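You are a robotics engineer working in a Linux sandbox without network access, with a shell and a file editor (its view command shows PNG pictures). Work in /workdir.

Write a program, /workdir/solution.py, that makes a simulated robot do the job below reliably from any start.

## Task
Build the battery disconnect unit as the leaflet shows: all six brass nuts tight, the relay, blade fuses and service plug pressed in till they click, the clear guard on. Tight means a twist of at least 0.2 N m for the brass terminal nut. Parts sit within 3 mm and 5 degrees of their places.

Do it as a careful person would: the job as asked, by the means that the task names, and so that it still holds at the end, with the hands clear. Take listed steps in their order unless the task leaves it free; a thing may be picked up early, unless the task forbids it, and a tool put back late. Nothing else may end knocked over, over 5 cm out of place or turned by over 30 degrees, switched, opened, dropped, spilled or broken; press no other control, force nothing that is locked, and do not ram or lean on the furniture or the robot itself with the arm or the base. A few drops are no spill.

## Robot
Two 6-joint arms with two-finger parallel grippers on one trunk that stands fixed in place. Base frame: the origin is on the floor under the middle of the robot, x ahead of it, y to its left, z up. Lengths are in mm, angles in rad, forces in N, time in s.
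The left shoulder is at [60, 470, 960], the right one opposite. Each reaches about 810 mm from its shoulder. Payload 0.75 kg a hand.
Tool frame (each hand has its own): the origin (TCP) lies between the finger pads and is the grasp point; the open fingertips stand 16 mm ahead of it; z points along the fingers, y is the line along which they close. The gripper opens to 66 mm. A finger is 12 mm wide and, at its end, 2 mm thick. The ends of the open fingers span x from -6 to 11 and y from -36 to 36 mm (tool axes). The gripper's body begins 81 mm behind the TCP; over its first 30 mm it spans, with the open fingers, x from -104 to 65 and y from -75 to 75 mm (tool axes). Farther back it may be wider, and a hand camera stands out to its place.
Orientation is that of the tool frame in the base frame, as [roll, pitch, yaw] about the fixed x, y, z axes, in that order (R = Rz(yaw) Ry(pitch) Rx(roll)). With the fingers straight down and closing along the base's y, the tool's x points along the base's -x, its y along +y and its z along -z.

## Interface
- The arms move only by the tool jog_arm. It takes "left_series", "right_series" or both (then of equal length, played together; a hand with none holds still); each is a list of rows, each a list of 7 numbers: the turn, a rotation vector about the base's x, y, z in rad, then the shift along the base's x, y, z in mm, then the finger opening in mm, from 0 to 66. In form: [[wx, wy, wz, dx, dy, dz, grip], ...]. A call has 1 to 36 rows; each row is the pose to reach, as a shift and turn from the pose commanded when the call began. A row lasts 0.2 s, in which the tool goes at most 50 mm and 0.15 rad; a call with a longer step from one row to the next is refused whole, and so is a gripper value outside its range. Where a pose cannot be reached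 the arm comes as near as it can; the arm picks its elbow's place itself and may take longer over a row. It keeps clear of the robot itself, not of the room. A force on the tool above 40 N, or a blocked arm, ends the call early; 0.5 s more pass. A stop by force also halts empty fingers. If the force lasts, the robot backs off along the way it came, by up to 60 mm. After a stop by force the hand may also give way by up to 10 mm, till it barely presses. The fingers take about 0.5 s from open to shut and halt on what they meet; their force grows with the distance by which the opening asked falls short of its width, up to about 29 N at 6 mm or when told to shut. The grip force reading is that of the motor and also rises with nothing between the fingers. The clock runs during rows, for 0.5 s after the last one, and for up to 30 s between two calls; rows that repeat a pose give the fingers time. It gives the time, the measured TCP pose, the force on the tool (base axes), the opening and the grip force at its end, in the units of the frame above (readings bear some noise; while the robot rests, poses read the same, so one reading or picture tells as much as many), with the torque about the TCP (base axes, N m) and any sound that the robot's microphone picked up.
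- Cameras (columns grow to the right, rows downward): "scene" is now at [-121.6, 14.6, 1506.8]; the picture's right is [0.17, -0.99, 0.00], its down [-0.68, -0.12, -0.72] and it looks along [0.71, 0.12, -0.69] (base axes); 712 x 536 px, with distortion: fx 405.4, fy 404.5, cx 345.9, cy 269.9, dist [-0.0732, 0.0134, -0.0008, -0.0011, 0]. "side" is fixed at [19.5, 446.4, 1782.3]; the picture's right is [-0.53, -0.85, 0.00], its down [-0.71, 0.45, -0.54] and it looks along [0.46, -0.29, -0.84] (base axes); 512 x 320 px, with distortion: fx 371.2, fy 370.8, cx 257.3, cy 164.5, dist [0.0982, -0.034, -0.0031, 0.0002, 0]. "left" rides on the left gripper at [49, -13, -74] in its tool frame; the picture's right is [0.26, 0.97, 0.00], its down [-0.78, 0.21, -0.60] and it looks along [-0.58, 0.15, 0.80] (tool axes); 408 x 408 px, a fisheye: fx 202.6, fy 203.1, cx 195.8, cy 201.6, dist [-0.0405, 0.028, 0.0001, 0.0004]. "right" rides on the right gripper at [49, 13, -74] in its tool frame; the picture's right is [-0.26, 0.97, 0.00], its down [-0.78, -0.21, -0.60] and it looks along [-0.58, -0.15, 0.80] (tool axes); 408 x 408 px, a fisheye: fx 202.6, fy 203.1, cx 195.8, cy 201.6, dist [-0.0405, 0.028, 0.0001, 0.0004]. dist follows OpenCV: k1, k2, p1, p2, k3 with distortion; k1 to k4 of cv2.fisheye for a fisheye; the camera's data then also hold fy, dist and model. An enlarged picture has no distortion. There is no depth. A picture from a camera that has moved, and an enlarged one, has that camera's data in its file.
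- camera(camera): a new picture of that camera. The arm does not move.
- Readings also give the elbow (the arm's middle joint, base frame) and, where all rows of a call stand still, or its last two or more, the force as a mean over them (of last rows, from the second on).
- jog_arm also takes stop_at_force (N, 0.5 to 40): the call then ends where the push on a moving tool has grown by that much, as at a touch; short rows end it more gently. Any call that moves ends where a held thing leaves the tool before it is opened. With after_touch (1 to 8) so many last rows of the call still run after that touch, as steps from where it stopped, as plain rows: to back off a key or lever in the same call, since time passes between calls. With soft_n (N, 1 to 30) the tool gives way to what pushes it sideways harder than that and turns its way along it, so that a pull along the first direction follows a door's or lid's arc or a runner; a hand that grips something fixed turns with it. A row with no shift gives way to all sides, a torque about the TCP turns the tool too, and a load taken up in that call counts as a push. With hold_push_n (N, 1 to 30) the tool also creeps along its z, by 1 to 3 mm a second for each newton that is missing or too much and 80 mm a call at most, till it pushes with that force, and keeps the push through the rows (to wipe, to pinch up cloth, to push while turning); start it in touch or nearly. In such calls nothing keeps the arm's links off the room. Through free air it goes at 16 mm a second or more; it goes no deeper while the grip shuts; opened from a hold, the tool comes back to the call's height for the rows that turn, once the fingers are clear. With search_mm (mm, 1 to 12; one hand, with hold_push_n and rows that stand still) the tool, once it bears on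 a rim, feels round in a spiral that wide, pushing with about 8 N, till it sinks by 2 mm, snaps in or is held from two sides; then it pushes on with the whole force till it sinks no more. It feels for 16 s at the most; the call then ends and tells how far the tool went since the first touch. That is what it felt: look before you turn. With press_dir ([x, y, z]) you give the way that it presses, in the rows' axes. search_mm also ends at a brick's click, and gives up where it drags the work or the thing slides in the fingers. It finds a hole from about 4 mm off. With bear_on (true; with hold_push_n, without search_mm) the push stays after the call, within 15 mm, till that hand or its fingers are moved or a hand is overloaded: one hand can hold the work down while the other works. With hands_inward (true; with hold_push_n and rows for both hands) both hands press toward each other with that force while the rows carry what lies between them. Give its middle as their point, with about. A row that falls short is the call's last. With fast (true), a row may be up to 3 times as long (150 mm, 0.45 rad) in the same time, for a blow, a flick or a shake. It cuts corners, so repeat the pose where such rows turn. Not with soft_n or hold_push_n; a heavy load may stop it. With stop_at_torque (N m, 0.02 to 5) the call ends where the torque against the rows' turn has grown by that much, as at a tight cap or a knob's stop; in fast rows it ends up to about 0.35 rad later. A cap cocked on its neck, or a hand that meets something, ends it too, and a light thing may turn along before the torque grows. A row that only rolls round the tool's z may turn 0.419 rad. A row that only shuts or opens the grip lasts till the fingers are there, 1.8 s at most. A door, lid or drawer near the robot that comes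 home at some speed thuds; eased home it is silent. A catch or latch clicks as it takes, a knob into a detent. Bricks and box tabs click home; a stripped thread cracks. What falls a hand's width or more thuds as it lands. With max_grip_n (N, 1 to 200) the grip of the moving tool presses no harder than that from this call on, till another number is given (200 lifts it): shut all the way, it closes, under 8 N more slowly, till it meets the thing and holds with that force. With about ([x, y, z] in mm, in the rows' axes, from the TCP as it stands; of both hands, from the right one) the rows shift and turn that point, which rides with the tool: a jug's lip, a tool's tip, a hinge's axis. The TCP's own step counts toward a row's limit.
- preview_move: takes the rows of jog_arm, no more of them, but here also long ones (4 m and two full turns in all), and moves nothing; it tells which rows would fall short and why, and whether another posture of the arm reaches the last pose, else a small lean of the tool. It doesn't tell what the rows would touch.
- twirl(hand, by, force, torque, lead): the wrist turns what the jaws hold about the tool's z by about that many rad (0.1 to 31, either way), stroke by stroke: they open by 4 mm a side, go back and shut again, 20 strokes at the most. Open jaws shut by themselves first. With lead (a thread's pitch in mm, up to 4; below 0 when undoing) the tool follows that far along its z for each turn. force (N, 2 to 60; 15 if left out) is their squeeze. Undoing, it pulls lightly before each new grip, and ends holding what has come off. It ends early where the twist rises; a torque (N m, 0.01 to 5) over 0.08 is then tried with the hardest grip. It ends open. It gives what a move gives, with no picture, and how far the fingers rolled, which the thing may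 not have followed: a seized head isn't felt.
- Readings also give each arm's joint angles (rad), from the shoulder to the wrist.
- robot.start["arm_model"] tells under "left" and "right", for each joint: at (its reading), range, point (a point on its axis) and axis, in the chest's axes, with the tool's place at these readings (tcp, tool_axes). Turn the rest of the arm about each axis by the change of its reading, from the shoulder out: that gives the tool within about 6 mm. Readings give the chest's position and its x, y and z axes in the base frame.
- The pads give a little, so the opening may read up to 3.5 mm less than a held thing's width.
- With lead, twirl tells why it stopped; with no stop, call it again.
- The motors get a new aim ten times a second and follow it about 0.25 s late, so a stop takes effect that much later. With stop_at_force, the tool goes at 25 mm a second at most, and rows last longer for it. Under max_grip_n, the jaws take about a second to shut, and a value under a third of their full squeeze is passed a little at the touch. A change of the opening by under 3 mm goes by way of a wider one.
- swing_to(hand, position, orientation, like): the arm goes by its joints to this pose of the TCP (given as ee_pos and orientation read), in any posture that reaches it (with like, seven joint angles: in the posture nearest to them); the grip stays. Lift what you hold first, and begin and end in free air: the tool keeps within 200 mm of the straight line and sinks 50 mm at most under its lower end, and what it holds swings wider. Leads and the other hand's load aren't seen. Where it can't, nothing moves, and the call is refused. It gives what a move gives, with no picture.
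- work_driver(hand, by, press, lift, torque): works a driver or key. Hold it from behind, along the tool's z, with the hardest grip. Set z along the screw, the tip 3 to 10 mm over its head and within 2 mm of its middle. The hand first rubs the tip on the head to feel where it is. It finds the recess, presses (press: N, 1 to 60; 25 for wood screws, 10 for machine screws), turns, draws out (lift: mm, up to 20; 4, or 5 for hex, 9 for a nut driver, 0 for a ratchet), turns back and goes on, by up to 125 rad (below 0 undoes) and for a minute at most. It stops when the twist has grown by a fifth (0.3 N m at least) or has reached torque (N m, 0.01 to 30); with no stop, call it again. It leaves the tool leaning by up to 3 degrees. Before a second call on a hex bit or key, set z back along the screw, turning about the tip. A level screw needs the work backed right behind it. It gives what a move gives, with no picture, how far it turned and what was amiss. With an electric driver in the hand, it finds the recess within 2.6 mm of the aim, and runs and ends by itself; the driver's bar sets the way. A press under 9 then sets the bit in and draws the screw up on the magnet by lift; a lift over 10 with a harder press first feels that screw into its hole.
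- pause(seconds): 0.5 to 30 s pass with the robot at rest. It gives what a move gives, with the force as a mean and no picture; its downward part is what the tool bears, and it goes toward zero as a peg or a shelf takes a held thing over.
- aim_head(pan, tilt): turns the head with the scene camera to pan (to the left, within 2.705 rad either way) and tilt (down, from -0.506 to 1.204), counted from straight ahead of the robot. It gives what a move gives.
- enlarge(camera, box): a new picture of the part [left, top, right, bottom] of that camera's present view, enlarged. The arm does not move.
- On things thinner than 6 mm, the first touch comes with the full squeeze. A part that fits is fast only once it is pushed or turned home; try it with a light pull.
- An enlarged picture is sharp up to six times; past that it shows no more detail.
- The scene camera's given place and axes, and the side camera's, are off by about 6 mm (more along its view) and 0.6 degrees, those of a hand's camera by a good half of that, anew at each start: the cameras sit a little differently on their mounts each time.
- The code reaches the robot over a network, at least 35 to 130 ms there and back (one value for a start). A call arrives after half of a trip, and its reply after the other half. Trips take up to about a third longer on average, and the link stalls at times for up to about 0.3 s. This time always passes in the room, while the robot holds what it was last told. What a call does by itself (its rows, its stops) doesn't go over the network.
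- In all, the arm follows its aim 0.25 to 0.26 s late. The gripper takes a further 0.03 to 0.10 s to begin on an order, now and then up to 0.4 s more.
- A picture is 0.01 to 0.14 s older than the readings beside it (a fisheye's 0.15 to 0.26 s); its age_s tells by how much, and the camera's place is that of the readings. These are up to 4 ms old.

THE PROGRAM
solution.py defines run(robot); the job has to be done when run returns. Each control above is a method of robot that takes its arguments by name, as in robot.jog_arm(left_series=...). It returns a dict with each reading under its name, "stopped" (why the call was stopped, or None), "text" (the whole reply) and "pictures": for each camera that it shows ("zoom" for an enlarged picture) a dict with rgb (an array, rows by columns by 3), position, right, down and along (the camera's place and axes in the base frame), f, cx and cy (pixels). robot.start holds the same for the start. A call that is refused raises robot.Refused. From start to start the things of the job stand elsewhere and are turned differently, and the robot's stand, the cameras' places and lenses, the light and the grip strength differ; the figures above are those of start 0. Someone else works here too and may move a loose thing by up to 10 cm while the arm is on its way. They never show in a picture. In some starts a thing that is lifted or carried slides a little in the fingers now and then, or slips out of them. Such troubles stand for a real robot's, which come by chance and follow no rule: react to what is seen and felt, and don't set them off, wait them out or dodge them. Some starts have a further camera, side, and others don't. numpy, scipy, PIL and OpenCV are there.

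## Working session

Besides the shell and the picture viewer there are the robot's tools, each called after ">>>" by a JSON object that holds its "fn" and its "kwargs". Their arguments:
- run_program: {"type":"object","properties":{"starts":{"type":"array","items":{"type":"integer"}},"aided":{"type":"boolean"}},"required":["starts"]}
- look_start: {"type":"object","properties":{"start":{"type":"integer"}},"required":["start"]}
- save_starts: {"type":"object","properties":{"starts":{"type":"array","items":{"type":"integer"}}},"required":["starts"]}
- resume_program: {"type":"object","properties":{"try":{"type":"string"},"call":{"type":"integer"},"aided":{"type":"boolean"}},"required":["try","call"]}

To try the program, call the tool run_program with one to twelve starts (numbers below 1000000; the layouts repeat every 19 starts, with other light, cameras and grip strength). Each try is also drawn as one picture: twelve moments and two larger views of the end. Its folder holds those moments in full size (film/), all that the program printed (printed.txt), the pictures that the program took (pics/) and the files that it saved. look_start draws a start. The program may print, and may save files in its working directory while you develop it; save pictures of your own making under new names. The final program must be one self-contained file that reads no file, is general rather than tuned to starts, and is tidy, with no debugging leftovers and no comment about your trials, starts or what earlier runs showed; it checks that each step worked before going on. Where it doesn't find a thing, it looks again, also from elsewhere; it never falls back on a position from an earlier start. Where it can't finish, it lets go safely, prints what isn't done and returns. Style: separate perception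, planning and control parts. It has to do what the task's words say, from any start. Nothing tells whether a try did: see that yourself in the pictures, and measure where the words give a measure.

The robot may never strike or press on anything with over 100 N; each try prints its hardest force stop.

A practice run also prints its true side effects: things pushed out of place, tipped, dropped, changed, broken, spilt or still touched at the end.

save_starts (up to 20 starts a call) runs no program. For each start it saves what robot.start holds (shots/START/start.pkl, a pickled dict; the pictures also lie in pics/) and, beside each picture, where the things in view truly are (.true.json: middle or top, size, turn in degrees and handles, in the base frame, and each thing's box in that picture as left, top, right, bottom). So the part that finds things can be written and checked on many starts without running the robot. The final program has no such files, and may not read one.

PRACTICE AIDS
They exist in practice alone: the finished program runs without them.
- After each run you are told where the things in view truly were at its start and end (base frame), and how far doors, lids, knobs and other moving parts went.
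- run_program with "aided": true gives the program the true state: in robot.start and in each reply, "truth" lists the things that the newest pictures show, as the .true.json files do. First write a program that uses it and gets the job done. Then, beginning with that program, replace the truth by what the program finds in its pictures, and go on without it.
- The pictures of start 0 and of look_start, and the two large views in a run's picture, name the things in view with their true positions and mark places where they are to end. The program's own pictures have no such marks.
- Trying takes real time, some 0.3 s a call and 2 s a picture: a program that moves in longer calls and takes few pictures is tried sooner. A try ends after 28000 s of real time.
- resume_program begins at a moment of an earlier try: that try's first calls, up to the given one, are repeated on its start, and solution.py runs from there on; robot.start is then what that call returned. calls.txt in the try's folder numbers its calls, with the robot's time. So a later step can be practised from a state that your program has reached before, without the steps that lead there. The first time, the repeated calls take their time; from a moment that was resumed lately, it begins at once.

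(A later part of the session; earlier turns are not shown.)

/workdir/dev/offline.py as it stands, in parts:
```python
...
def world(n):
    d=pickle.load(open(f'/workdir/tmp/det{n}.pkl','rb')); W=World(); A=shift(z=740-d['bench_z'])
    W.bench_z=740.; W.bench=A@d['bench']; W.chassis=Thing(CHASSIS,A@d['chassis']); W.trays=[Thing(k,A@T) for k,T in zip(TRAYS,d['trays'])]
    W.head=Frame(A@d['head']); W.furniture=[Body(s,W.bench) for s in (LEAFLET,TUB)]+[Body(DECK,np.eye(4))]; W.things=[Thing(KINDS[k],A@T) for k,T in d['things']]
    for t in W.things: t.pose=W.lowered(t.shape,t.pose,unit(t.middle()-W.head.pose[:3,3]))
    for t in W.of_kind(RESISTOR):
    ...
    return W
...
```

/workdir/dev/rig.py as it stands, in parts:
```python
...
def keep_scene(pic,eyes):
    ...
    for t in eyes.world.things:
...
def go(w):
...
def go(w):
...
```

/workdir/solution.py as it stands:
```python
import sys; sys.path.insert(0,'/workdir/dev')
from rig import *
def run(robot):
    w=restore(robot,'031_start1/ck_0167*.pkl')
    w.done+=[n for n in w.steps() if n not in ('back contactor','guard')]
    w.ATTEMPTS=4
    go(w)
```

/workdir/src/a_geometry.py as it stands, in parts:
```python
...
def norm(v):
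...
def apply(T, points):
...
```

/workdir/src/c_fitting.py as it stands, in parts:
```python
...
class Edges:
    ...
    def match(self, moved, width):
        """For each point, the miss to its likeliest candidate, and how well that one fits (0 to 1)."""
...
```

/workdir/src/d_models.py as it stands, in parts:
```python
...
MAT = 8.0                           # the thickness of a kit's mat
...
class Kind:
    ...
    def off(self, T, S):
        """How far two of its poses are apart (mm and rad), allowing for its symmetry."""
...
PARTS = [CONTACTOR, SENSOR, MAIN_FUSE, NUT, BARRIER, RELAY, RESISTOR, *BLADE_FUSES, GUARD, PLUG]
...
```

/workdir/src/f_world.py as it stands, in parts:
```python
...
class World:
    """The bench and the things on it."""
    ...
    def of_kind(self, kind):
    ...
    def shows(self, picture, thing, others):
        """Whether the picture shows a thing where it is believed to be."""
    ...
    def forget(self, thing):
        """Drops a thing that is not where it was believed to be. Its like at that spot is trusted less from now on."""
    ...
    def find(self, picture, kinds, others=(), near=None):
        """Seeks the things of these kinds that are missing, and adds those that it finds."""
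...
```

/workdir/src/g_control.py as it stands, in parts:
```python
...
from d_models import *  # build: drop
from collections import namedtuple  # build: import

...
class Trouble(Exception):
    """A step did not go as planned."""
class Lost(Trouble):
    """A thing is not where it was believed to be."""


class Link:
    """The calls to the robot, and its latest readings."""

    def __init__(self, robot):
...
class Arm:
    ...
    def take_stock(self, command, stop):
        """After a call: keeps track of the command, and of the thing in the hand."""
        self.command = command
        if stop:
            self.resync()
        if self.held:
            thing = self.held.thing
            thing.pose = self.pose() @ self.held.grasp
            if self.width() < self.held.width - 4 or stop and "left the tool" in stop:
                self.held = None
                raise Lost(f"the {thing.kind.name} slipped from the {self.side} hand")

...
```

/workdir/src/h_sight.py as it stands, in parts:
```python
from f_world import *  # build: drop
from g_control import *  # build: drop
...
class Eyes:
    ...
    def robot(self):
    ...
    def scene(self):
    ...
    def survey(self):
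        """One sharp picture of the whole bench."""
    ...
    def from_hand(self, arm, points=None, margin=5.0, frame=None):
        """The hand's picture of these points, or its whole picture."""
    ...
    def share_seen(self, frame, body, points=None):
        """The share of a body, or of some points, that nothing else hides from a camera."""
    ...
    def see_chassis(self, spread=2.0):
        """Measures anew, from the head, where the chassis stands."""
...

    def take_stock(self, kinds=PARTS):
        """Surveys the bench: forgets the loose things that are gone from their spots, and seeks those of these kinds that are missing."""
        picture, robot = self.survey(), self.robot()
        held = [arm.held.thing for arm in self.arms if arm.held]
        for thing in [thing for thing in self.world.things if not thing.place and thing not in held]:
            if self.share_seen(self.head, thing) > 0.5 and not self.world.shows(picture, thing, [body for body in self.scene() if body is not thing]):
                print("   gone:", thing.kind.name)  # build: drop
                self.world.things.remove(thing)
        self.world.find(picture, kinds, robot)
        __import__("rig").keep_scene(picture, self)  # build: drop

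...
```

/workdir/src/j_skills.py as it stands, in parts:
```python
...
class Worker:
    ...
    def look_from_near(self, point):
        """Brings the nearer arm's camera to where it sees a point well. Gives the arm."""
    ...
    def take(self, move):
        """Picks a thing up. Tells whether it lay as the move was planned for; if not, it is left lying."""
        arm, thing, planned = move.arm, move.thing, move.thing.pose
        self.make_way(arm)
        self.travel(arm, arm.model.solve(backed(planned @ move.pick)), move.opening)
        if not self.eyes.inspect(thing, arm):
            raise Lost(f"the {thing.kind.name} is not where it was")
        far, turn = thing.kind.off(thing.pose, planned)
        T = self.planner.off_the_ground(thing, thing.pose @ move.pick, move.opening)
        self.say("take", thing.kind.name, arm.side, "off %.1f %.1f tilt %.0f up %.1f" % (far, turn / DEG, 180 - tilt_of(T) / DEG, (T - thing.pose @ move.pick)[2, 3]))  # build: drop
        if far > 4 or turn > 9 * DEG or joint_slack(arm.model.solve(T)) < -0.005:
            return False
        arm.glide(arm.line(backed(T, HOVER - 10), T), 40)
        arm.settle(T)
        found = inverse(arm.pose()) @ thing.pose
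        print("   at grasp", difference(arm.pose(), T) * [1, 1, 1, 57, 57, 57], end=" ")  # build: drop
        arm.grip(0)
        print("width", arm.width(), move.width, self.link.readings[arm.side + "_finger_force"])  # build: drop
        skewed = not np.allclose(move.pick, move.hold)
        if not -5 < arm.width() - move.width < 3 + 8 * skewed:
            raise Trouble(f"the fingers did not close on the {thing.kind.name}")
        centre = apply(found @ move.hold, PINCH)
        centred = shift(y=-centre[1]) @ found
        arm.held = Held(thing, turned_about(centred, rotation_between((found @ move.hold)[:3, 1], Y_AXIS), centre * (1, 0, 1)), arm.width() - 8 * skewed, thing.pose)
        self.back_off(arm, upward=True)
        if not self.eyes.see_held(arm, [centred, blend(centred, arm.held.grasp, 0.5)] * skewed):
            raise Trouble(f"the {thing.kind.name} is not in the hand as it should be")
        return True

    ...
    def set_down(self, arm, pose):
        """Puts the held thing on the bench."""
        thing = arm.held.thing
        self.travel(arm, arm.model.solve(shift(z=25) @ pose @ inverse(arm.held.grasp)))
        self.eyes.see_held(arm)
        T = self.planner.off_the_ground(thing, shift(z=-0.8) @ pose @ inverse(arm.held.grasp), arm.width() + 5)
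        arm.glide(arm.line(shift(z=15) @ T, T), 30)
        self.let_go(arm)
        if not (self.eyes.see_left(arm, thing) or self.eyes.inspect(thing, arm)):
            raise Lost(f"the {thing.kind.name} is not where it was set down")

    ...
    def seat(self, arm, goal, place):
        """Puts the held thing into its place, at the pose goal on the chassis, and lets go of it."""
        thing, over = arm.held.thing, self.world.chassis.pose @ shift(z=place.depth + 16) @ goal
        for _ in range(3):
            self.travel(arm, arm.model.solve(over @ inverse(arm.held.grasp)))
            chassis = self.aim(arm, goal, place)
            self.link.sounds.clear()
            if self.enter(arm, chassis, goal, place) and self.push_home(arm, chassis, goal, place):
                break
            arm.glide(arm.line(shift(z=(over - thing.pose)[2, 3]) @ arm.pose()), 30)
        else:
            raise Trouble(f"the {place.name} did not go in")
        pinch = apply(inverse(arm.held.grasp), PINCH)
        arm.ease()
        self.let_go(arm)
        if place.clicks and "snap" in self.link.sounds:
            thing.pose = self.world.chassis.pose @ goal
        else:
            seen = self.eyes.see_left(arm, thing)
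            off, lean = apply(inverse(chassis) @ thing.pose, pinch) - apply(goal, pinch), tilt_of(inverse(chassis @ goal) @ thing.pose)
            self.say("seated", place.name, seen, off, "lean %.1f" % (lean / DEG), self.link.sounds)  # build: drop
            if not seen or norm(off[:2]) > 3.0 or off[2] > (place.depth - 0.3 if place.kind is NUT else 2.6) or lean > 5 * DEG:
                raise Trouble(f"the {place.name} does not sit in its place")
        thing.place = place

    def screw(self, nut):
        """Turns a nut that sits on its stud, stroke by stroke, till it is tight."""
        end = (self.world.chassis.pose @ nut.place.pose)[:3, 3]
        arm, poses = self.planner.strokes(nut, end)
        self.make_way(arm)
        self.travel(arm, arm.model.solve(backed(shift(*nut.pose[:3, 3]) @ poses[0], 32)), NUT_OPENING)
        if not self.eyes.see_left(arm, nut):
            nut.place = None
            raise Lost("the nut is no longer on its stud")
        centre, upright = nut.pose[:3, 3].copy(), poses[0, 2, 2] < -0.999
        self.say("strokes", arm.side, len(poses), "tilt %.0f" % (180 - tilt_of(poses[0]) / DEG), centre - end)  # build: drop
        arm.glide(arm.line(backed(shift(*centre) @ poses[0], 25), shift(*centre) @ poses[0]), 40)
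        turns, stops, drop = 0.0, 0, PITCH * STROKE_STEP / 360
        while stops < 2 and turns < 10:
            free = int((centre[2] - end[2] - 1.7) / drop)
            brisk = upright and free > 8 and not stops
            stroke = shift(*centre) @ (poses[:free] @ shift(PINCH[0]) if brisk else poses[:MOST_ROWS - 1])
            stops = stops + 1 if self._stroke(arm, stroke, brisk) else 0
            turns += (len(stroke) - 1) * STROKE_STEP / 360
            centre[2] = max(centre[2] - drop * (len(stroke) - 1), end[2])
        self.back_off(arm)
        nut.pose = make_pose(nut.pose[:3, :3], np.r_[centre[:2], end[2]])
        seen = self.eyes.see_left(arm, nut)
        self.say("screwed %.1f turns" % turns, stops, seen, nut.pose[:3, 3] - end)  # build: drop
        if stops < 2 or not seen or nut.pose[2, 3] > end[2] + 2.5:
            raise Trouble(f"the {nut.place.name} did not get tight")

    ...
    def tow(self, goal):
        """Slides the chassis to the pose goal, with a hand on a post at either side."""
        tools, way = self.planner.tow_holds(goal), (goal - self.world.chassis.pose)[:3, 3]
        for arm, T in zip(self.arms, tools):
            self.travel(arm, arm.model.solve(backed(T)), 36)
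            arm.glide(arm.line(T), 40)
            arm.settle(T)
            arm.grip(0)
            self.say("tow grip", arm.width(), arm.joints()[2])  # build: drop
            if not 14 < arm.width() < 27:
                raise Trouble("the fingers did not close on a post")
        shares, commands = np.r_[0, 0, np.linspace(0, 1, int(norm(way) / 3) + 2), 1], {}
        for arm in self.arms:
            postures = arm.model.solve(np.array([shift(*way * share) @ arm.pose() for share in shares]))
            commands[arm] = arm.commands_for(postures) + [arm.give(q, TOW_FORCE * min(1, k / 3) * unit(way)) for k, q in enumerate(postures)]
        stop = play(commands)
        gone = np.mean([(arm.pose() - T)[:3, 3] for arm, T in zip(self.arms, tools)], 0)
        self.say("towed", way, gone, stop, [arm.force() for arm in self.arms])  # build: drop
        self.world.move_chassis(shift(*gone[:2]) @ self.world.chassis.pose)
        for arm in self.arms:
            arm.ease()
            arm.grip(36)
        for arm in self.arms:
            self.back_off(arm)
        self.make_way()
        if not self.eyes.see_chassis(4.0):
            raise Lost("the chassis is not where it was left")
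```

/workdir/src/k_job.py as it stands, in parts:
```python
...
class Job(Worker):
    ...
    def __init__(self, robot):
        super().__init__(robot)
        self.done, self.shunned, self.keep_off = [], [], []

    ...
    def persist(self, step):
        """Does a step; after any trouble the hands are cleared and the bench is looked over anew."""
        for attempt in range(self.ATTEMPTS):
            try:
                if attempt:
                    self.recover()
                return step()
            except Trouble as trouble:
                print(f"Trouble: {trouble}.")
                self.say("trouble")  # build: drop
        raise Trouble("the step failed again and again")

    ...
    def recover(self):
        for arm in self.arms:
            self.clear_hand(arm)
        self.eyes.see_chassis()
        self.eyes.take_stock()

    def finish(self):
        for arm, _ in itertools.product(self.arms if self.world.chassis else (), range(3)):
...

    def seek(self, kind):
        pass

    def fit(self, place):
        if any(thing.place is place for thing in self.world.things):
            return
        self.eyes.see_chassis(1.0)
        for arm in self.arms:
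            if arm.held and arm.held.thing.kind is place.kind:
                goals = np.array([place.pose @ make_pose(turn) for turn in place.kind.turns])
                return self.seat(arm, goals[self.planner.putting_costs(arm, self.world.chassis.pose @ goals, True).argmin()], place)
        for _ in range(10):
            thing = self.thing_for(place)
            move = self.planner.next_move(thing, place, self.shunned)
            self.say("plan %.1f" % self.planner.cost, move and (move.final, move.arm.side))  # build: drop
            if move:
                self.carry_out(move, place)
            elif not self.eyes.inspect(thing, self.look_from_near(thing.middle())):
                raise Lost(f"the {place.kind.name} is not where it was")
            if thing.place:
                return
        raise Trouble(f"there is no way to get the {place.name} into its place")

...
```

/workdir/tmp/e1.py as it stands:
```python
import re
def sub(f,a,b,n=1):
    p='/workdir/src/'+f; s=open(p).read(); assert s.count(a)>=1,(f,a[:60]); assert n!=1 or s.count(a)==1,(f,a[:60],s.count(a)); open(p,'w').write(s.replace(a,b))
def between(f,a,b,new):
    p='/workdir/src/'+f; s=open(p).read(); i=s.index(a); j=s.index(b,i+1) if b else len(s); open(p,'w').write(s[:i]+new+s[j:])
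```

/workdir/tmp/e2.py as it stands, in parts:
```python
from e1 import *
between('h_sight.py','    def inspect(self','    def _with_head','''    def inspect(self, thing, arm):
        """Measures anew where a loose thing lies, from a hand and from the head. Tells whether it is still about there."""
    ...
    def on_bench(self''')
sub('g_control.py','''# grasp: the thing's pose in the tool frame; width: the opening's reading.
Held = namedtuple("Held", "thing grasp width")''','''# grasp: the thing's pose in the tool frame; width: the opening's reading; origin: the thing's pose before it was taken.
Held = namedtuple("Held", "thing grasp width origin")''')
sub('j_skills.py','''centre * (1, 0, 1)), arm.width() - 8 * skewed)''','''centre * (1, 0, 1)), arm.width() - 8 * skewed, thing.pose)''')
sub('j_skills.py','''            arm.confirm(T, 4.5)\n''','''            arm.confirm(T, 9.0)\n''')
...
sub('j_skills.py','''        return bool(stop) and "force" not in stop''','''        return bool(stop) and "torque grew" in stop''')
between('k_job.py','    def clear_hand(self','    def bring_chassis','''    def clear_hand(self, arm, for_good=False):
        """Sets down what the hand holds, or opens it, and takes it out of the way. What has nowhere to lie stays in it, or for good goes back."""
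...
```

View /workdir/tmp/a.png

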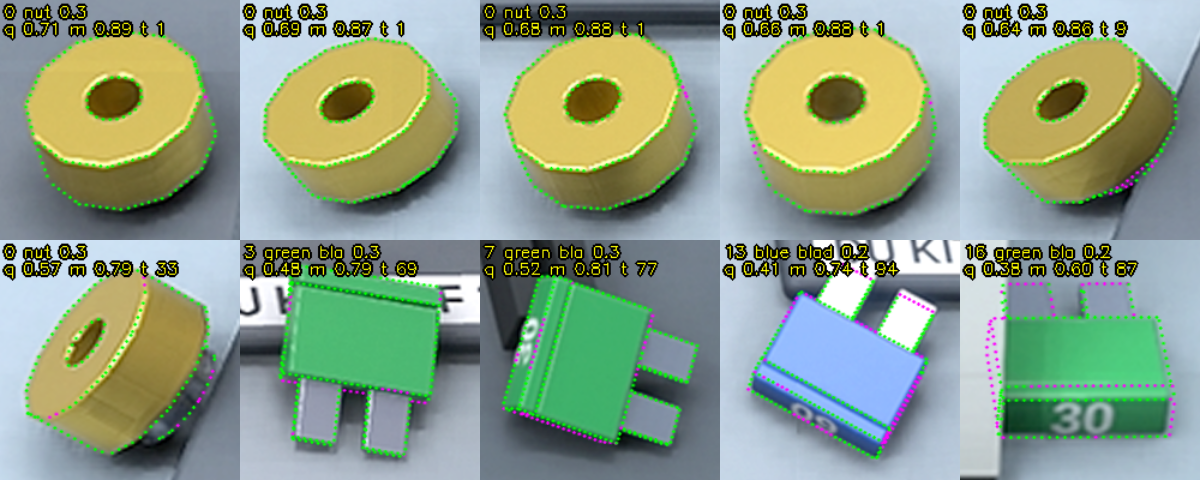

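```bash
cd /workdir/tmp && cat > e42.py <<'E'
from e1 import *
sub('g_control.py','''    """A thing is not where it was believed to be."""
''','''    """A thing is not where it was believed to be."""

    def __init__(self, thing, how="is not where it was"):
        super().__init__(f"the {thing.kind.name} {how}")
        self.thing = thing
''')
sub('g_control.py','raise Lost(f"the {thing.kind.name} slipped from the {self.side} hand")','raise Lost(thing, f"slipped from the {self.side} hand")')
sub('j_skills.py','raise Lost(f"the {thing.kind.name} is not where it was")','raise Lost(thing)')
sub('j_skills.py','raise Lost(f"the {thing.kind.name} is not where it was set down")','raise Lost(thing, "is not where it was set down")')
sub('j_skills.py','raise Lost("the nut is no longer on its stud")','raise Lost(nut, "is no longer on its stud")')
sub('j_skills.py','raise Lost("the chassis is not where it was left")','raise Trouble("the chassis is not where it was left")')
sub('j_skills.py','''            if not seen or norm(off[:2])''','''            if not seen:
                raise Lost(thing, "is not where it was left")
            if norm(off[:2])''')
sub('k_job.py','raise Lost(f"the {place.kind.name} is not where it was")','raise Lost(thing)')
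sub('k_job.py','self.done, self.shunned, self.keep_off = [], [], []','self.done, self.shunned, self.keep_off, self.lost = [], [], [], []')
sub('k_job.py','''                print(f"Trouble: {trouble}.")
''','''                print(f"Trouble: {trouble}.")
                self.lost += [trouble.thing] if isinstance(trouble, Lost) else []
''')
sub('k_job.py','''        self.eyes.see_chassis()
        self.eyes.take_stock()
''','''        self.eyes.see_chassis()
        self.eyes.take_stock(self.lost)
        self.lost = []
''')
between('h_sight.py','    def take_stock(self','        __import__("rig").keep_scene','''    def take_stock(self, lost=()):
        """Surveys the bench: forgets the loose things that are lost or gone from their spots, and seeks all that are missing."""
        picture, held = self.survey(), [arm.held.thing for arm in self.arms if arm.held]
        for thing in [thing for thing in self.world.things if not thing.place and thing not in held]:
            others = [body for body in self.scene() if body is not thing]
            if thing in lost or self.share_seen(self.head, thing) > 0.5 and not self.world.shows(picture, thing, others):
                print("   gone:", thing.kind.name)  # build: drop
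                self.world.forget(thing)
        self.world.find(picture, PARTS, self.robot())
''')
sub('k_job.py','''    def seek(self, kind):
        pass
''','''    def seek(self, kind):
        """Looks for a missing thing with the hands' cameras, first where the head sees least."""
        spots = apply(self.world.bench, [(x, y, MAT + 10) for x in range(-480, 481, 160) for y in (-135, 0, 135)])
        square = np.array(list(itertools.product(*[np.linspace(-80, 80, 9)] * 2, [0])))
        for spot in sorted(spots, key=lambda spot: self.eyes.share_seen(self.eyes.head, None, spot + square)):
            if len(self.world.of_kind(kind)) < kind.count:
                with contextlib.suppress(Trouble):
                    picture = self.eyes.from_hand(self.look_from_near(spot), spot + square, 0)
                    self.world.find(picture, [kind], self.eyes.robot(), (spot, 130))
                    __import__("rig").keep_scene(picture, self.eyes)  # build: drop
''')
E
python3 e42.py; cd ..; head -14 src/a_geometry.py; head -8 src/b_kinematics.py; cat > dev/build.py <<'E'
"""joins src/*.py into one self-contained file"""
import re,sys,ast
ORDER='a_geometry b_kinematics c_fitting d_models e_search f_world g_control h_sight i_holds i_planning j_skills k_job'.split()
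body,imports=[],[]
for m in ORDER:
    lines=[]
    for l in open(f'/workdir/src/{m}.py').read().split('\n'):
        if l.endswith('# build: drop'): continue
        if l.endswith('# build: import') or re.match(r'(import|from) ',l): imports.append(l.split('  #')[0]); continue
        lines.append(l)
    body.append('\n'.join(lines).strip('\n'))
third=lambda l:l.split()[1].split('.')[0] in ('numpy','scipy','cv2')
key=lambda l:(l.startswith('from'),l.split()[1])
imports=set(imports)
head=open('/workdir/src/head.txt').read()+'\n'+'\n'.join(sorted((l for l in imports if not third(l)),key=key))+'\n\n'+'\n'.join(sorted(filter(third,imports),key=key))
text=head+'\n\n'+'\n\n\n'.join(body)+'\n'
text=re.sub(r'\n{4,}','\n\n\n',text); text=re.sub(r'\n{3}(    )',r'\n\n\1',text)
tree=ast.parse(text)
for f in ast.walk(tree):
    if isinstance(f,ast.FunctionDef):
        st={n.id for n in ast.walk(f) if isinstance(n,ast.Name) and isinstance(n.ctx,ast.Store)}|{a.arg for a in f.args.args}
        ld={n.id for n in ast.walk(f) if isinstance(n,ast.Name) and isinstance(n.ctx,ast.Load)}
        un=[n for n in st-ld if n not in ('_','self')]
        if un: print('unused in',f.name,un)
names=[n.name for n in ast.walk(tree) if isinstance(n,(ast.FunctionDef,ast.ClassDef))]+[t.id for n in tree.body if isinstance(n,ast.Assign) for x in n.targets for t in ast.walk(x) if isinstance(t,ast.Name)]
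print('never used:',[n for n in set(names) if len(re.findall(r'\b'+n+r'\b',text))<2 and not n.startswith('__')])
print('suspect:',[l.strip()[:70] for l in text.split('\n') if re.search(r'debug|\.say\(|rig\b|\.note\(|build:',l)])
out=sys.argv[1] if len(sys.argv)>1 else '/workdir/solution.py'
open(out,'w').write(text); print(out,len(text.split('\n')),'lines, longest',max(map(len,text.split('\n'))))
E
cat > src/head.txt <<'E'
"""Builds the battery disconnect unit as its leaflet shows.

Perception fits models of the parts to the edges and colours in the cameras' pictures.
Planning chooses holds, regrasps and clear ways for the two arms.
Control takes the soft arms to where they truly are wanted, and checks each step.
"""
E
python3 dev/build.py tmp/built.py
```

```text
import functools
import itertools
import math

import cv2
import numpy as np
from scipy.spatial import ConvexHull
from scipy.spatial.transform import Rotation

# ----------------------------------------------------------------------------
# Geometry (lengths in mm, angles in rad, poses as 4 x 4 matrices)
# ----------------------------------------------------------------------------

DEG = math.pi / 180
from a_geometry import *  # build: drop

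# ----------------------------------------------------------------------------
# Kinematics
# ----------------------------------------------------------------------------

SIDES = ("left", "right")
UPPER_ARM, ELBOW_OFFSET, FOREARM, WRIST_TO_TOOL = 300.0, 59.55, 300.0, 199.75
unused in see_seat ['fit']
unused in tow ['stop']
never used: ['misses', 'wrap']
suspect: []
tmp/built.py 2725 lines, longest 172
```

```bash
cd /workdir && cat > tmp/stub.py <<'E'
import sys; sys.path.insert(0,'/workdir/dev')
from rig import *
def run(robot):
    go(Job(robot))
E
cp tmp/stub.py solution.py; cp -r src old/src_033
df -h . | tail -1; du -sh runs
```

```text
/dev/vda        252G  5.1G   77G   7% /
3.0G	runs
```

>>> {"fn": "run_program", "kwargs": {"starts": [0,1,2,3,4,5,6,7,8,9]}}

```text
start 0: the program ran to its end; ended at 3521 s after 2254 calls; force stops 8, the hardest at 40 N; side effects: none; picture: runs/033_start0/film.png
truly, at the start (base frame, mm): disconnect unit chassis middle [588.0, 76.0, 778.0], turned -88.0 degrees; contactor middle [703.0, -162.0, 773.0], turned -90.0 degrees; contactor middle [703.0, -298.0, 773.0], turned -90.0 degrees; main fuse middle [566.0, -408.0, 753.0], turned 20.0 degrees; current sensor middle [628.0, -298.0, 768.0], turned -90.0 degrees; barrier plate middle [569.0, 380.0, 780.0], turned -90.0 degrees; precharge resistor middle [428.0, -198.0, 757.0], turned -83.0 degrees; clear touch guard middle [676.0, 380.0, 795.0], turned -90.0 degrees; brass terminal nut middle [553.0, 530.0, 751.0], turned -11.0 degrees; brass terminal nut middle [473.0, 260.0, 756.0], turned 155.0 degrees; brass terminal nut middle [412.0, 151.0, 748.0], turned -79.0 degrees; brass terminal nut middle [466.0, 530.0, 749.0], turned -82.0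 degrees; brass terminal nut middle [398.0, 313.0, 748.0], turned 39.0 degrees; brass terminal nut middle [417.0, 553.0, 748.0], turned -175.0 degrees; precharge relay middle [764.0, -340.0, 758.0], turned -170.0 degrees; yellow blade fuse middle [421.0, -279.0, 752.0], turned 0.0 degrees
truly, at the end (base frame, mm): disconnect unit chassis middle [485.0, 71.0, 778.0], turned -90.0 degrees; contactor middle [485.0, 23.0, 781.0], turned -90.0 degrees; contactor middle [557.0, 22.0, 781.0], turned -90.0 degrees; main fuse middle [558.0, 117.0, 805.0], turned 89.0 degrees; current sensor middle [486.0, 117.0, 808.0], turned -90.0 degrees; barrier plate middle [521.0, 70.0, 788.0], turned -90.0 degrees; precharge resistor middle [410.0, 163.0, 765.0], turned -91.0 degrees; clear touch guard middle [521.0, 70.0, 803.0], turned -90.0 degrees; brass terminal nut middle [557.0, 165.0, 814.0], turned 163.0 degrees; brass terminal nut middle [556.0, -25.0, 811.0], turned 157.0 degrees; brass terminal nut middle [557.0, 70.0, 814.0], turned -62.0 degrees; brass terminal nut middle [485.0, 71.0, 814.0], turned 96.0 degrees; brass terminal nut middle [484.0, -24.0, 811.0], turned 126.0 degrees; brass terminal nut middle [485.0, 166.0, 814.0], turned -164.0 degrees; precharge relay middle [409.0, 97.0, 780.0], turned -90.0 degrees; yellow blade fuse middle [409.0, 57.0, 777.0], turned 89.0 degrees

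start 1: the program ran to its end; ended at 2865 s after 1570 calls; force stops 5, the hardest at 40 N; side effects: none; picture: runs/033_start1/film.png
truly, at the start (base frame, mm): disconnect unit chassis middle [553.0, 25.0, 778.0], turned -90.0 degrees; contactor middle [676.0, -234.0, 773.0], turned 5.0 degrees; contactor middle [719.0, -348.0, 770.0], turned -47.0 degrees; main fuse middle [578.0, -212.0, 764.0], turned -90.0 degrees; current sensor middle [551.0, -433.0, 756.0], turned -21.0 degrees; barrier plate middle [519.0, 330.0, 780.0], turned -90.0 degrees; precharge resistor middle [376.0, -33.0, 749.0], turned -5.0 degrees; clear touch guard middle [626.0, 330.0, 795.0], turned -90.0 degrees; brass terminal nut middle [388.0, 321.0, 756.0], turned -89.0 degrees; brass terminal nut middle [407.0, 451.0, 756.0], turned -44.0 degrees; brass terminal nut middle [404.0, 45.0, 748.0], turned 108.0 degrees; brass terminal nut middle [469.0, 211.0, 756.0], turned -11.0 degrees; brass terminal nut middle [374.0, 124.0, 748.0], turned 178.0 degrees; brass terminal nut middle [342.0, 177.0, 748.0], turned -172.0 degrees; precharge relay middle [363.0, -357.0, 758.0], turned 112.0 degrees; yellow blade fuse middle [521.0, -185.0, 752.0], turned -170.0 degrees
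truly, at the end (base frame, mm): disconnect unit chassis middle [435.0, 27.0, 778.0], turned -89.0 degrees; contactor middle [435.0, -22.0, 781.0], turned 91.0 degrees; contactor middle [507.0, -20.0, 781.0], turned 91.0 degrees; main fuse middle [507.0, 74.0, 805.0], turned -89.0 degrees; current sensor middle [434.0, 74.0, 808.0], turned -89.0 degrees; barrier plate middle [471.0, 26.0, 788.0], turned -89.0 degrees; precharge resistor middle [358.0, 117.0, 765.0], turned -90.0 degrees; clear touch guard middle [470.0, 27.0, 803.0], turned -89.0 degrees; brass terminal nut middle [435.0, 27.0, 814.0], turned -55.0 degrees; brass terminal nut middle [434.0, 122.0, 814.0], turned -55.0 degrees; brass terminal nut middle [507.0, 27.0, 814.0], turned -169.0 degrees; brass terminal nut middle [508.0, -68.0, 811.0], turned -144.0 degrees; brass terminal nut middle [436.0, -68.0, 811.0], turned 156.0 degrees; brass terminal nut middle [506.0, 122.0, 814.0], turned 146.0 degrees; precharge relay middle [360.0, 52.0, 780.0], turned -90.0 degrees; yellow blade fuse middle [360.0, 12.0, 777.0], turned -89.0 degrees

start 2: the program ran to its end; ended at 1951 s after 1266 calls; force stops 0; side effects: none; picture: runs/033_start2/film.png
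truly, at the start (base frame, mm): disconnect unit chassis middle [510.0, 15.0, 778.0], turned -92.0 degrees; contactor middle [603.0, -212.0, 773.0], turned -90.0 degrees; contactor middle [616.0, -401.0, 773.0], turned 73.0 degrees; main fuse middle [702.0, -281.0, 753.0], turned 160.0 degrees; current sensor middle [528.0, -348.0, 768.0], turned -90.0 degrees; barrier plate middle [469.0, 330.0, 780.0], turned -90.0 degrees; precharge resistor middle [441.0, -486.0, 749.0], turned -177.0 degrees; clear touch guard middle [576.0, 330.0, 795.0], turned -90.0 degrees; brass terminal nut middle [437.0, 485.0, 752.0], turned 175.0 degrees; brass terminal nut middle [346.0, 329.0, 756.0], turned -54.0 degrees; brass terminal nut middle [298.0, 158.0, 748.0], turned 90.0 degrees; brass terminal nut middle [358.0, 441.0, 756.0], turned -45.0 degrees; brass terminal nut middle [307.0, 264.0, 748.0], turned -117.0 degrees; brass terminal nut middle [341.0, 57.0, 748.0], turned 94.0 degrees; precharge relay middle [345.0, -315.0, 766.0], turned -125.0 degrees; yellow blade fuse middle [364.0, -411.0, 752.0], turned -99.0 degrees
truly, at the end (base frame, mm): disconnect unit chassis middle [389.0, 16.0, 778.0], turned -92.0 degrees; contactor middle [387.0, -31.0, 781.0], turned -92.0 degrees; contactor middle [459.0, -34.0, 781.0], turned 88.0 degrees; main fuse middle [462.0, 60.0, 805.0], turned -92.0 degrees; current sensor middle [390.0, 63.0, 808.0], turned 88.0 degrees; barrier plate middle [425.0, 14.0, 788.0], turned -92.0 degrees; precharge resistor middle [317.0, 111.0, 765.0], turned -92.0 degrees; clear touch guard middle [425.0, 14.0, 803.0], turned -92.0 degrees; brass terminal nut middle [464.0, 108.0, 814.0], turned -84.0 degrees; brass terminal nut middle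 [389.0, 16.0, 814.0], turned 9.0 degrees; brass terminal nut middle [461.0, 13.0, 814.0], turned 32.0 degrees; brass terminal nut middle [392.0, 111.0, 814.0], turned 169.0 degrees; brass terminal nut middle [385.0, -79.0, 811.0], turned 2.0 degrees; brass terminal nut middle [457.0, -82.0, 811.0], turned 153.0 degrees; precharge relay middle [315.0, 45.0, 780.0], turned -92.0 degrees; yellow blade fuse middle [314.0, 5.0, 777.0], turned -92.0 degrees

start 3: the program ran to its end; ended at 3505 s after 1326 calls; force stops 0; side effects: none; picture: runs/033_start3/film.png
truly, at the start (base frame, mm): disconnect unit chassis middle [503.0, -25.0, 778.0], turned -90.0 degrees; contactor middle [531.0, -545.0, 765.0], turned 8.0 degrees; contactor middle [619.0, -373.0, 773.0], turned -65.0 degrees; main fuse middle [561.0, -238.0, 761.0], turned 20.0 degrees; current sensor middle [497.0, -373.0, 761.0], turned -70.0 degrees; barrier plate middle [469.0, 280.0, 780.0], turned -90.0 degrees; precharge resistor middle [303.0, -146.0, 749.0], turned -61.0 degrees; clear touch guard middle [604.0, 347.0, 794.0], turned 94.0 degrees; brass terminal nut middle [598.0, 146.0, 756.0], turned 90.0 degrees; brass terminal nut middle [397.0, 416.0, 756.0], turned 45.0 degrees; brass terminal nut middle [323.0, 75.0, 748.0], turned -105.0 degrees; brass terminal nut middle [313.0, 446.0, 748.0], turned 29.0 degrees; brass terminal nut middle [327.0, 298.0, 756.0], turned -26.0 degrees; brass terminal nut middle [312.0, 246.0, 749.0], turned 100.0 degrees; precharge relay middle [357.0, -39.0, 758.0], turned -113.0 degrees; yellow blade fuse middle [416.0, -489.0, 747.0], turned -93.0 degrees
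truly, at the end (base frame, mm): disconnect unit chassis middle [385.0, -25.0, 778.0], turned -89.0 degrees; contactor middle [386.0, -73.0, 781.0], turned 91.0 degrees; contactor middle [458.0, -72.0, 781.0], turned 91.0 degrees; main fuse middle [457.0, 23.0, 805.0], turned 91.0 degrees; current sensor middle [384.0, 23.0, 808.0], turned 91.0 degrees; barrier plate middle [469.0, 280.0, 780.0], turned -90.0 degrees; precharge resistor middle [409.0, -564.0, 749.0], turned -166.0 degrees; clear touch guard middle [604.0, 347.0, 794.0], turned 94.0 degrees; brass terminal nut middle [457.0, -23.0, 814.0], turned -17.0 degrees; brass terminal nut middle [455.0, 72.0, 814.0], turned 128.0 degrees; brass terminal nut middle [460.0, -118.0, 811.0], turned -113.0 degrees; brass terminal nut middle [313.0, 446.0, 748.0], turned 29.0 degrees; brass terminal nut middle [327.0, 298.0, 756.0], turned -26.0 degrees; brass terminal nut middle [312.0, 246.0, 749.0], turned 100.0 degrees; precharge relay middle [349.0, -525.0, 754.0], turned -91.0 degrees; yellow blade fuse middle [417.0, -489.0, 747.0], turned -90.0 degrees

start 4: the program ran to its end; ended at 1891 s after 1181 calls; force stops 0; side effects: none; picture: runs/033_start4/film.png
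truly, at the start (base frame, mm): disconnect unit chassis middle [492.0, -28.0, 778.0], turned -90.0 degrees; contactor middle [603.0, -262.0, 773.0], turned -90.0 degrees; contactor middle [705.0, -361.0, 765.0], turned -53.0 degrees; main fuse middle [528.0, -262.0, 764.0], turned -90.0 degrees; current sensor middle [361.0, -455.0, 759.0], turned -179.0 degrees; barrier plate middle [469.0, 280.0, 780.0], turned -90.0 degrees; precharge resistor middle [351.0, -80.0, 749.0], turned 98.0 degrees; clear touch guard middle [656.0, 312.0, 795.0], turned 156.0 degrees; brass terminal nut middle [310.0, 168.0, 749.0], turned 11.0 degrees; brass terminal nut middle [426.0, 182.0, 756.0], turned 160.0 degrees; brass terminal nut middle [294.0, 246.0, 748.0], turned 121.0 degrees; brass terminal nut middle [319.0, 16.0, 748.0], turned 157.0 degrees; brass terminal nut middle [301.0, 335.0, 752.0], turned 92.0 degrees; brass terminal nut middle [523.0, 172.0, 756.0], turned -82.0 degrees; precharge relay middle [373.0, -295.0, 763.0], turned 52.0 degrees; yellow blade fuse middle [532.0, -494.0, 744.0], turned 129.0 degrees
truly, at the end (base frame, mm): disconnect unit chassis middle [384.0, -28.0, 778.0], turned -89.0 degrees; contactor middle [386.0, -75.0, 781.0], turned -89.0 degrees; contactor middle [458.0, -75.0, 781.0], turned 92.0 degrees; main fuse middle [456.0, 20.0, 805.0], turned -89.0 degrees; current sensor middle [384.0, 20.0, 808.0], turned 91.0 degrees; barrier plate middle [420.0, -28.0, 788.0], turned -89.0 degrees; precharge resistor middle [308.0, 61.0, 765.0], turned -89.0 degrees; clear touch guard middle [421.0, -29.0, 803.0], turned 91.0 degrees; brass terminal nut middle [387.0, -123.0, 811.0], turned 60.0 degrees; brass terminal nut middle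 [454.0, 68.0, 814.0], turned 69.0 degrees; brass terminal nut middle [384.0, -29.0, 814.0], turned -174.0 degrees; brass terminal nut middle [459.0, -122.0, 811.0], turned 28.0 degrees; brass terminal nut middle [382.0, 66.0, 814.0], turned 95.0 degrees; brass terminal nut middle [456.0, -27.0, 814.0], turned -79.0 degrees; precharge relay middle [309.0, -4.0, 780.0], turned -88.0 degrees; yellow blade fuse middle [309.0, -44.0, 777.0], turned -89.0 degrees

start 5: the program ran to its end; ended at 3463 s after 1685 calls; force stops 0; side effects: none; picture: runs/033_start5/film.png
truly, at the start (base frame, mm): disconnect unit chassis middle [553.0, -25.0, 778.0], turned -90.0 degrees; contactor middle [578.0, -536.0, 765.0], turned -145.0 degrees; contactor middle [653.0, -398.0, 773.0], turned -90.0 degrees; main fuse middle [741.0, -410.0, 753.0], turned -84.0 degrees; current sensor middle [398.0, -468.0, 759.0], turned -31.0 degrees; barrier plate middle [519.0, 280.0, 780.0], turned -90.0 degrees; precharge resistor middle [384.0, 20.0, 749.0], turned 146.0 degrees; clear touch guard middle [689.0, 342.0, 795.0], turned -6.0 degrees; brass terminal nut middle [362.0, 287.0, 749.0], turned 106.0 degrees; brass terminal nut middle [356.0, 87.0, 748.0], turned -146.0 degrees; brass terminal nut middle [376.0, 435.0, 752.0], turned 27.0 degrees; brass terminal nut middle [330.0, 160.0, 748.0], turned -45.0 degrees; brass terminal nut middle [467.0, 153.0, 756.0], turned 146.0 degrees; brass terminal nut middle [616.0, 224.0, 756.0], turned 64.0 degrees; precharge relay middle [651.0, -293.0, 766.0], turned -157.0 degrees; yellow blade fuse middle [546.0, -245.0, 752.0], turned -133.0 degrees
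truly, at the end (base frame, mm): disconnect unit chassis middle [434.0, -25.0, 778.0], turned -90.0 degrees; contactor middle [435.0, -73.0, 781.0], turned -90.0 degrees; contactor middle [505.0, -72.0, 781.0], turned -90.0 degrees; main fuse middle [505.0, 22.0, 805.0], turned 90.0 degrees; current sensor middle [434.0, 22.0, 808.0], turned -90.0 degrees; barrier plate middle [519.0, 280.0, 780.0], turned -90.0 degrees; precharge resistor middle [459.0, 273.0, 757.0], turned -120.0 degrees; clear touch guard middle [689.0, 342.0, 795.0], turned -6.0 degrees; brass terminal nut middle [433.0, 70.0, 814.0], turned -130.0 degrees; brass terminal nut middle [437.0, 215.0, 756.0], turned -15.0 degrees; brass terminal nut middle [505.0, 70.0, 814.0], turned 156.0 degrees; brass terminal nut middle [434.0, -25.0, 814.0], turned -1.0 degrees; brass terminal nut middle [506.0, -120.0, 811.0], turned 141.0 degrees; brass terminal nut middle [506.0, -25.0, 814.0], turned -55.0 degrees; precharge relay middle [651.0, -293.0, 766.0], turned -157.0 degrees; yellow blade fuse middle [546.0, -245.0, 752.0], turned -133.0 degrees

start 6: the program ran to its end; ended at 2738 s after 1451 calls; force stops 0; side effects: none; picture: runs/033_start6/film.png
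truly, at the start (base frame, mm): disconnect unit chassis middle [499.0, 23.0, 778.0], turned -94.0 degrees; contactor middle [603.0, -212.0, 773.0], turned -90.0 degrees; contactor middle [646.0, -371.0, 773.0], turned 105.0 degrees; main fuse middle [528.0, -212.0, 764.0], turned -90.0 degrees; current sensor middle [528.0, -348.0, 768.0], turned -90.0 degrees; barrier plate middle [469.0, 330.0, 780.0], turned -90.0 degrees; precharge resistor middle [381.0, -473.0, 749.0], turned 73.0 degrees; clear touch guard middle [627.0, 395.0, 794.0], turned -107.0 degrees; brass terminal nut middle [423.0, 211.0, 756.0], turned 89.0 degrees; brass terminal nut middle [405.0, 264.0, 756.0], turned -102.0 degrees; brass terminal nut middle [313.0, 220.0, 749.0], turned 1.0 degrees; brass terminal nut middle [299.0, 432.0, 748.0], turned 57.0 degrees; brass terminal nut middle [429.0, 340.0, 756.0], turned -108.0 degrees; brass terminal nut middle [341.0, 13.0, 748.0], turned -129.0 degrees; precharge relay middle [372.0, -310.0, 766.0], turned 173.0 degrees; yellow blade fuse middle [434.0, -195.0, 752.0], turned -20.0 degrees
truly, at the end (base frame, mm): disconnect unit chassis middle [394.0, 24.0, 778.0], turned -95.0 degrees; contactor middle [390.0, -24.0, 781.0], turned -95.0 degrees; contactor middle [461.0, -30.0, 781.0], turned 85.0 degrees; main fuse middle [469.0, 64.0, 805.0], turned -95.0 degrees; current sensor middle [397.0, 71.0, 808.0], turned -95.0 degrees; barrier plate middle [469.0, 330.0, 780.0], turned -90.0 degrees; precharge resistor middle [381.0, -473.0, 749.0], turned 73.0 degrees; clear touch guard middle [627.0, 395.0, 794.0], turned -107.0 degrees; brass terminal nut middle [423.0, 211.0, 756.0], turned 89.0 degrees; brass terminal nut middle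 [465.0, 18.0, 814.0], turned -129.0 degrees; brass terminal nut middle [394.0, 24.0, 814.0], turned 60.0 degrees; brass terminal nut middle [402.0, 118.0, 814.0], turned -82.0 degrees; brass terminal nut middle [473.0, 112.0, 814.0], turned 98.0 degrees; brass terminal nut middle [457.0, -77.0, 811.0], turned 122.0 degrees; precharge relay middle [372.0, -310.0, 766.0], turned 173.0 degrees; yellow blade fuse middle [435.0, -195.0, 752.0], turned -20.0 degrees

start 7: the program ran to its end; ended at 1922 s after 1126 calls; force stops 1, the hardest at 40 N; side effects: none; picture: runs/033_start7/film.png
truly, at the start (base frame, mm): disconnect unit chassis middle [498.0, 76.0, 778.0], turned -90.0 degrees; contactor middle [603.0, -162.0, 773.0], turned -90.0 degrees; contactor middle [444.0, -358.0, 773.0], turned -76.0 degrees; main fuse middle [633.0, -361.0, 761.0], turned 18.0 degrees; current sensor middle [669.0, -226.0, 755.0], turned -97.0 degrees; barrier plate middle [469.0, 380.0, 780.0], turned -90.0 degrees; precharge resistor middle [342.0, 108.0, 749.0], turned 75.0 degrees; clear touch guard middle [576.0, 380.0, 795.0], turned -90.0 degrees; brass terminal nut middle [329.0, 183.0, 748.0], turned 71.0 degrees; brass terminal nut middle [293.0, 348.0, 748.0], turned 146.0 degrees; brass terminal nut middle [351.0, 320.0, 756.0], turned 117.0 degrees; brass terminal nut middle [389.0, 542.0, 752.0], turned 7.0 degrees; brass terminal nut middle [356.0, 256.0, 756.0], turned -75.0 degrees; brass terminal nut middle [338.0, 416.0, 756.0], turned 61.0 degrees; precharge relay middle [351.0, -12.0, 758.0], turned 72.0 degrees; yellow blade fuse middle [580.0, -252.0, 752.0], turned 170.0 degrees
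truly, at the end (base frame, mm): disconnect unit chassis middle [386.0, 77.0, 778.0], turned -89.0 degrees; contactor middle [459.0, 30.0, 781.0], turned -89.0 degrees; contactor middle [386.0, 28.0, 781.0], turned 91.0 degrees; main fuse middle [457.0, 124.0, 805.0], turned 90.0 degrees; current sensor middle [386.0, 124.0, 808.0], turned -89.0 degrees; barrier plate middle [422.0, 77.0, 788.0], turned -89.0 degrees; precharge resistor middle [310.0, 168.0, 765.0], turned -90.0 degrees; clear touch guard middle [422.0, 76.0, 803.0], turned -89.0 degrees; brass terminal nut middle [458.0, 77.0, 814.0], turned 69.0 degrees; brass terminal nut middle [386.0, 77.0, 814.0], turned -119.0 degrees; brass terminal nut middle [387.0, -18.0, 811.0], turned -112.0 degrees; brass terminal nut middle [457.0, 172.0, 814.0], turned 138.0 degrees; brass terminal nut middle [459.0, -18.0, 811.0], turned 9.0 degrees; brass terminal nut middle [385.0, 172.0, 814.0], turned -139.0 degrees; precharge relay middle [311.0, 102.0, 780.0], turned -89.0 degrees; yellow blade fuse middle [311.0, 62.0, 777.0], turned 91.0 degrees

start 8: the program ran to its end; ended at 1891 s after 1062 calls; force stops 41, the hardest at 40 N; side effects: none; picture: runs/033_start8/film.png
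truly, at the start (base frame, mm): disconnect unit chassis middle [577.0, 18.0, 778.0], turned -90.0 degrees; contactor middle [703.0, -212.0, 773.0], turned -90.0 degrees; contactor middle [768.0, -358.0, 770.0], turned -167.0 degrees; main fuse middle [558.0, -452.0, 753.0], turned -165.0 degrees; current sensor middle [628.0, -348.0, 768.0], turned -90.0 degrees; barrier plate middle [569.0, 330.0, 780.0], turned -90.0 degrees; precharge resistor middle [611.0, -208.0, 757.0], turned 141.0 degrees; clear touch guard middle [736.0, 348.0, 795.0], turned 169.0 degrees; brass terminal nut middle [406.0, 255.0, 748.0], turned 142.0 degrees; brass terminal nut middle [397.0, 132.0, 748.0], turned -120.0 degrees; brass terminal nut middle [522.0, 293.0, 756.0], turned 22.0 degrees; brass terminal nut middle [470.0, 194.0, 756.0], turned 19.0 degrees; brass terminal nut middle [424.0, 46.0, 748.0], turned -113.0 degrees; brass terminal nut middle [516.0, 484.0, 752.0], turned 7.0 degrees; precharge relay middle [510.0, -337.0, 766.0], turned 170.0 degrees; yellow blade fuse middle [465.0, -323.0, 752.0], turned -8.0 degrees
truly, at the end (base frame, mm): disconnect unit chassis middle [483.0, 14.0, 778.0], turned -89.0 degrees; contactor middle [484.0, -34.0, 781.0], turned -89.0 degrees; contactor middle [556.0, -32.0, 781.0], turned -89.0 degrees; main fuse middle [554.0, 63.0, 805.0], turned -88.0 degrees; current sensor middle [481.0, 61.0, 808.0], turned -89.0 degrees; barrier plate middle [569.0, 330.0, 780.0], turned -90.0 degrees; precharge resistor middle [429.0, 524.0, 749.0], turned 14.0 degrees; clear touch guard middle [736.0, 348.0, 795.0], turned 168.0 degrees; brass terminal nut middle [406.0, 255.0, 748.0], turned 142.0 degrees; brass terminal nut middle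 [487.0, 365.0, 756.0], turned -105.0 degrees; brass terminal nut middle [555.0, 16.0, 817.0], turned 43.0 degrees; brass terminal nut middle [470.0, 194.0, 756.0], turned 18.0 degrees; brass terminal nut middle [428.0, -473.0, 748.0], turned -75.0 degrees; brass terminal nut middle [552.0, 111.0, 814.0], turned -153.0 degrees; precharge relay middle [511.0, -336.0, 766.0], turned 158.0 degrees; yellow blade fuse middle [465.0, -323.0, 752.0], turned -8.0 degrees

start 9: the program ran to its end; ended at 2446 s after 1474 calls; force stops 0; side effects: none; picture: runs/033_start9/film.png
truly, at the start (base frame, mm): disconnect unit chassis middle [559.0, 37.0, 778.0], turned -89.0 degrees; contactor middle [653.0, -212.0, 773.0], turned -90.0 degrees; contactor middle [718.0, -348.0, 770.0], turned 87.0 degrees; main fuse middle [475.0, -220.0, 762.0], turned -120.0 degrees; current sensor middle [608.0, -409.0, 759.0], turned -2.0 degrees; barrier plate middle [519.0, 330.0, 780.0], turned -90.0 degrees; precharge resistor middle [382.0, -230.0, 757.0], turned -33.0 degrees; clear touch guard middle [695.0, 367.0, 795.0], turned 161.0 degrees; brass terminal nut middle [460.0, 254.0, 756.0], turned -147.0 degrees; brass terminal nut middle [375.0, 27.0, 748.0], turned -65.0 degrees; brass terminal nut middle [371.0, 176.0, 752.0], turned 46.0 degrees; brass terminal nut middle [453.0, 327.0, 756.0], turned 143.0 degrees; brass terminal nut middle [370.0, 132.0, 748.0], turned -178.0 degrees; brass terminal nut middle [354.0, 241.0, 748.0], turned -74.0 degrees; precharge relay middle [717.0, -229.0, 758.0], turned -23.0 degrees; yellow blade fuse middle [666.0, -328.0, 752.0], turned 162.0 degrees
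truly, at the end (base frame, mm): disconnect unit chassis middle [439.0, 37.0, 778.0], turned -89.0 degrees; contactor middle [512.0, -9.0, 781.0], turned -89.0 degrees; contactor middle [440.0, -10.0, 781.0], turned -89.0 degrees; main fuse middle [511.0, 85.0, 805.0], turned 91.0 degrees; current sensor middle [439.0, 84.0, 808.0], turned 91.0 degrees; barrier plate middle [519.0, 330.0, 780.0], turned -90.0 degrees; precharge resistor middle [459.0, 525.0, 749.0], turned 105.0 degrees; clear touch guard middle [695.0, 367.0, 795.0], turned 161.0 degrees; brass terminal nut middle [513.0, -57.0, 811.0], turned -147.0 degrees; brass terminal nut middle [441.0, -58.0, 818.0], turned -115.0 degrees; brass terminal nut middle [509.0, 133.0, 814.0], turned -49.0 degrees; brass terminal nut middle [511.0, 38.0, 814.0], turned 107.0 degrees; brass terminal nut middle [437.0, 132.0, 814.0], turned -139.0 degrees; brass terminal nut middle [439.0, 37.0, 814.0], turned 17.0 degrees; precharge relay middle [717.0, -229.0, 758.0], turned -23.0 degrees; yellow blade fuse middle [666.0, -328.0, 752.0], turned 163.0 degrees
```

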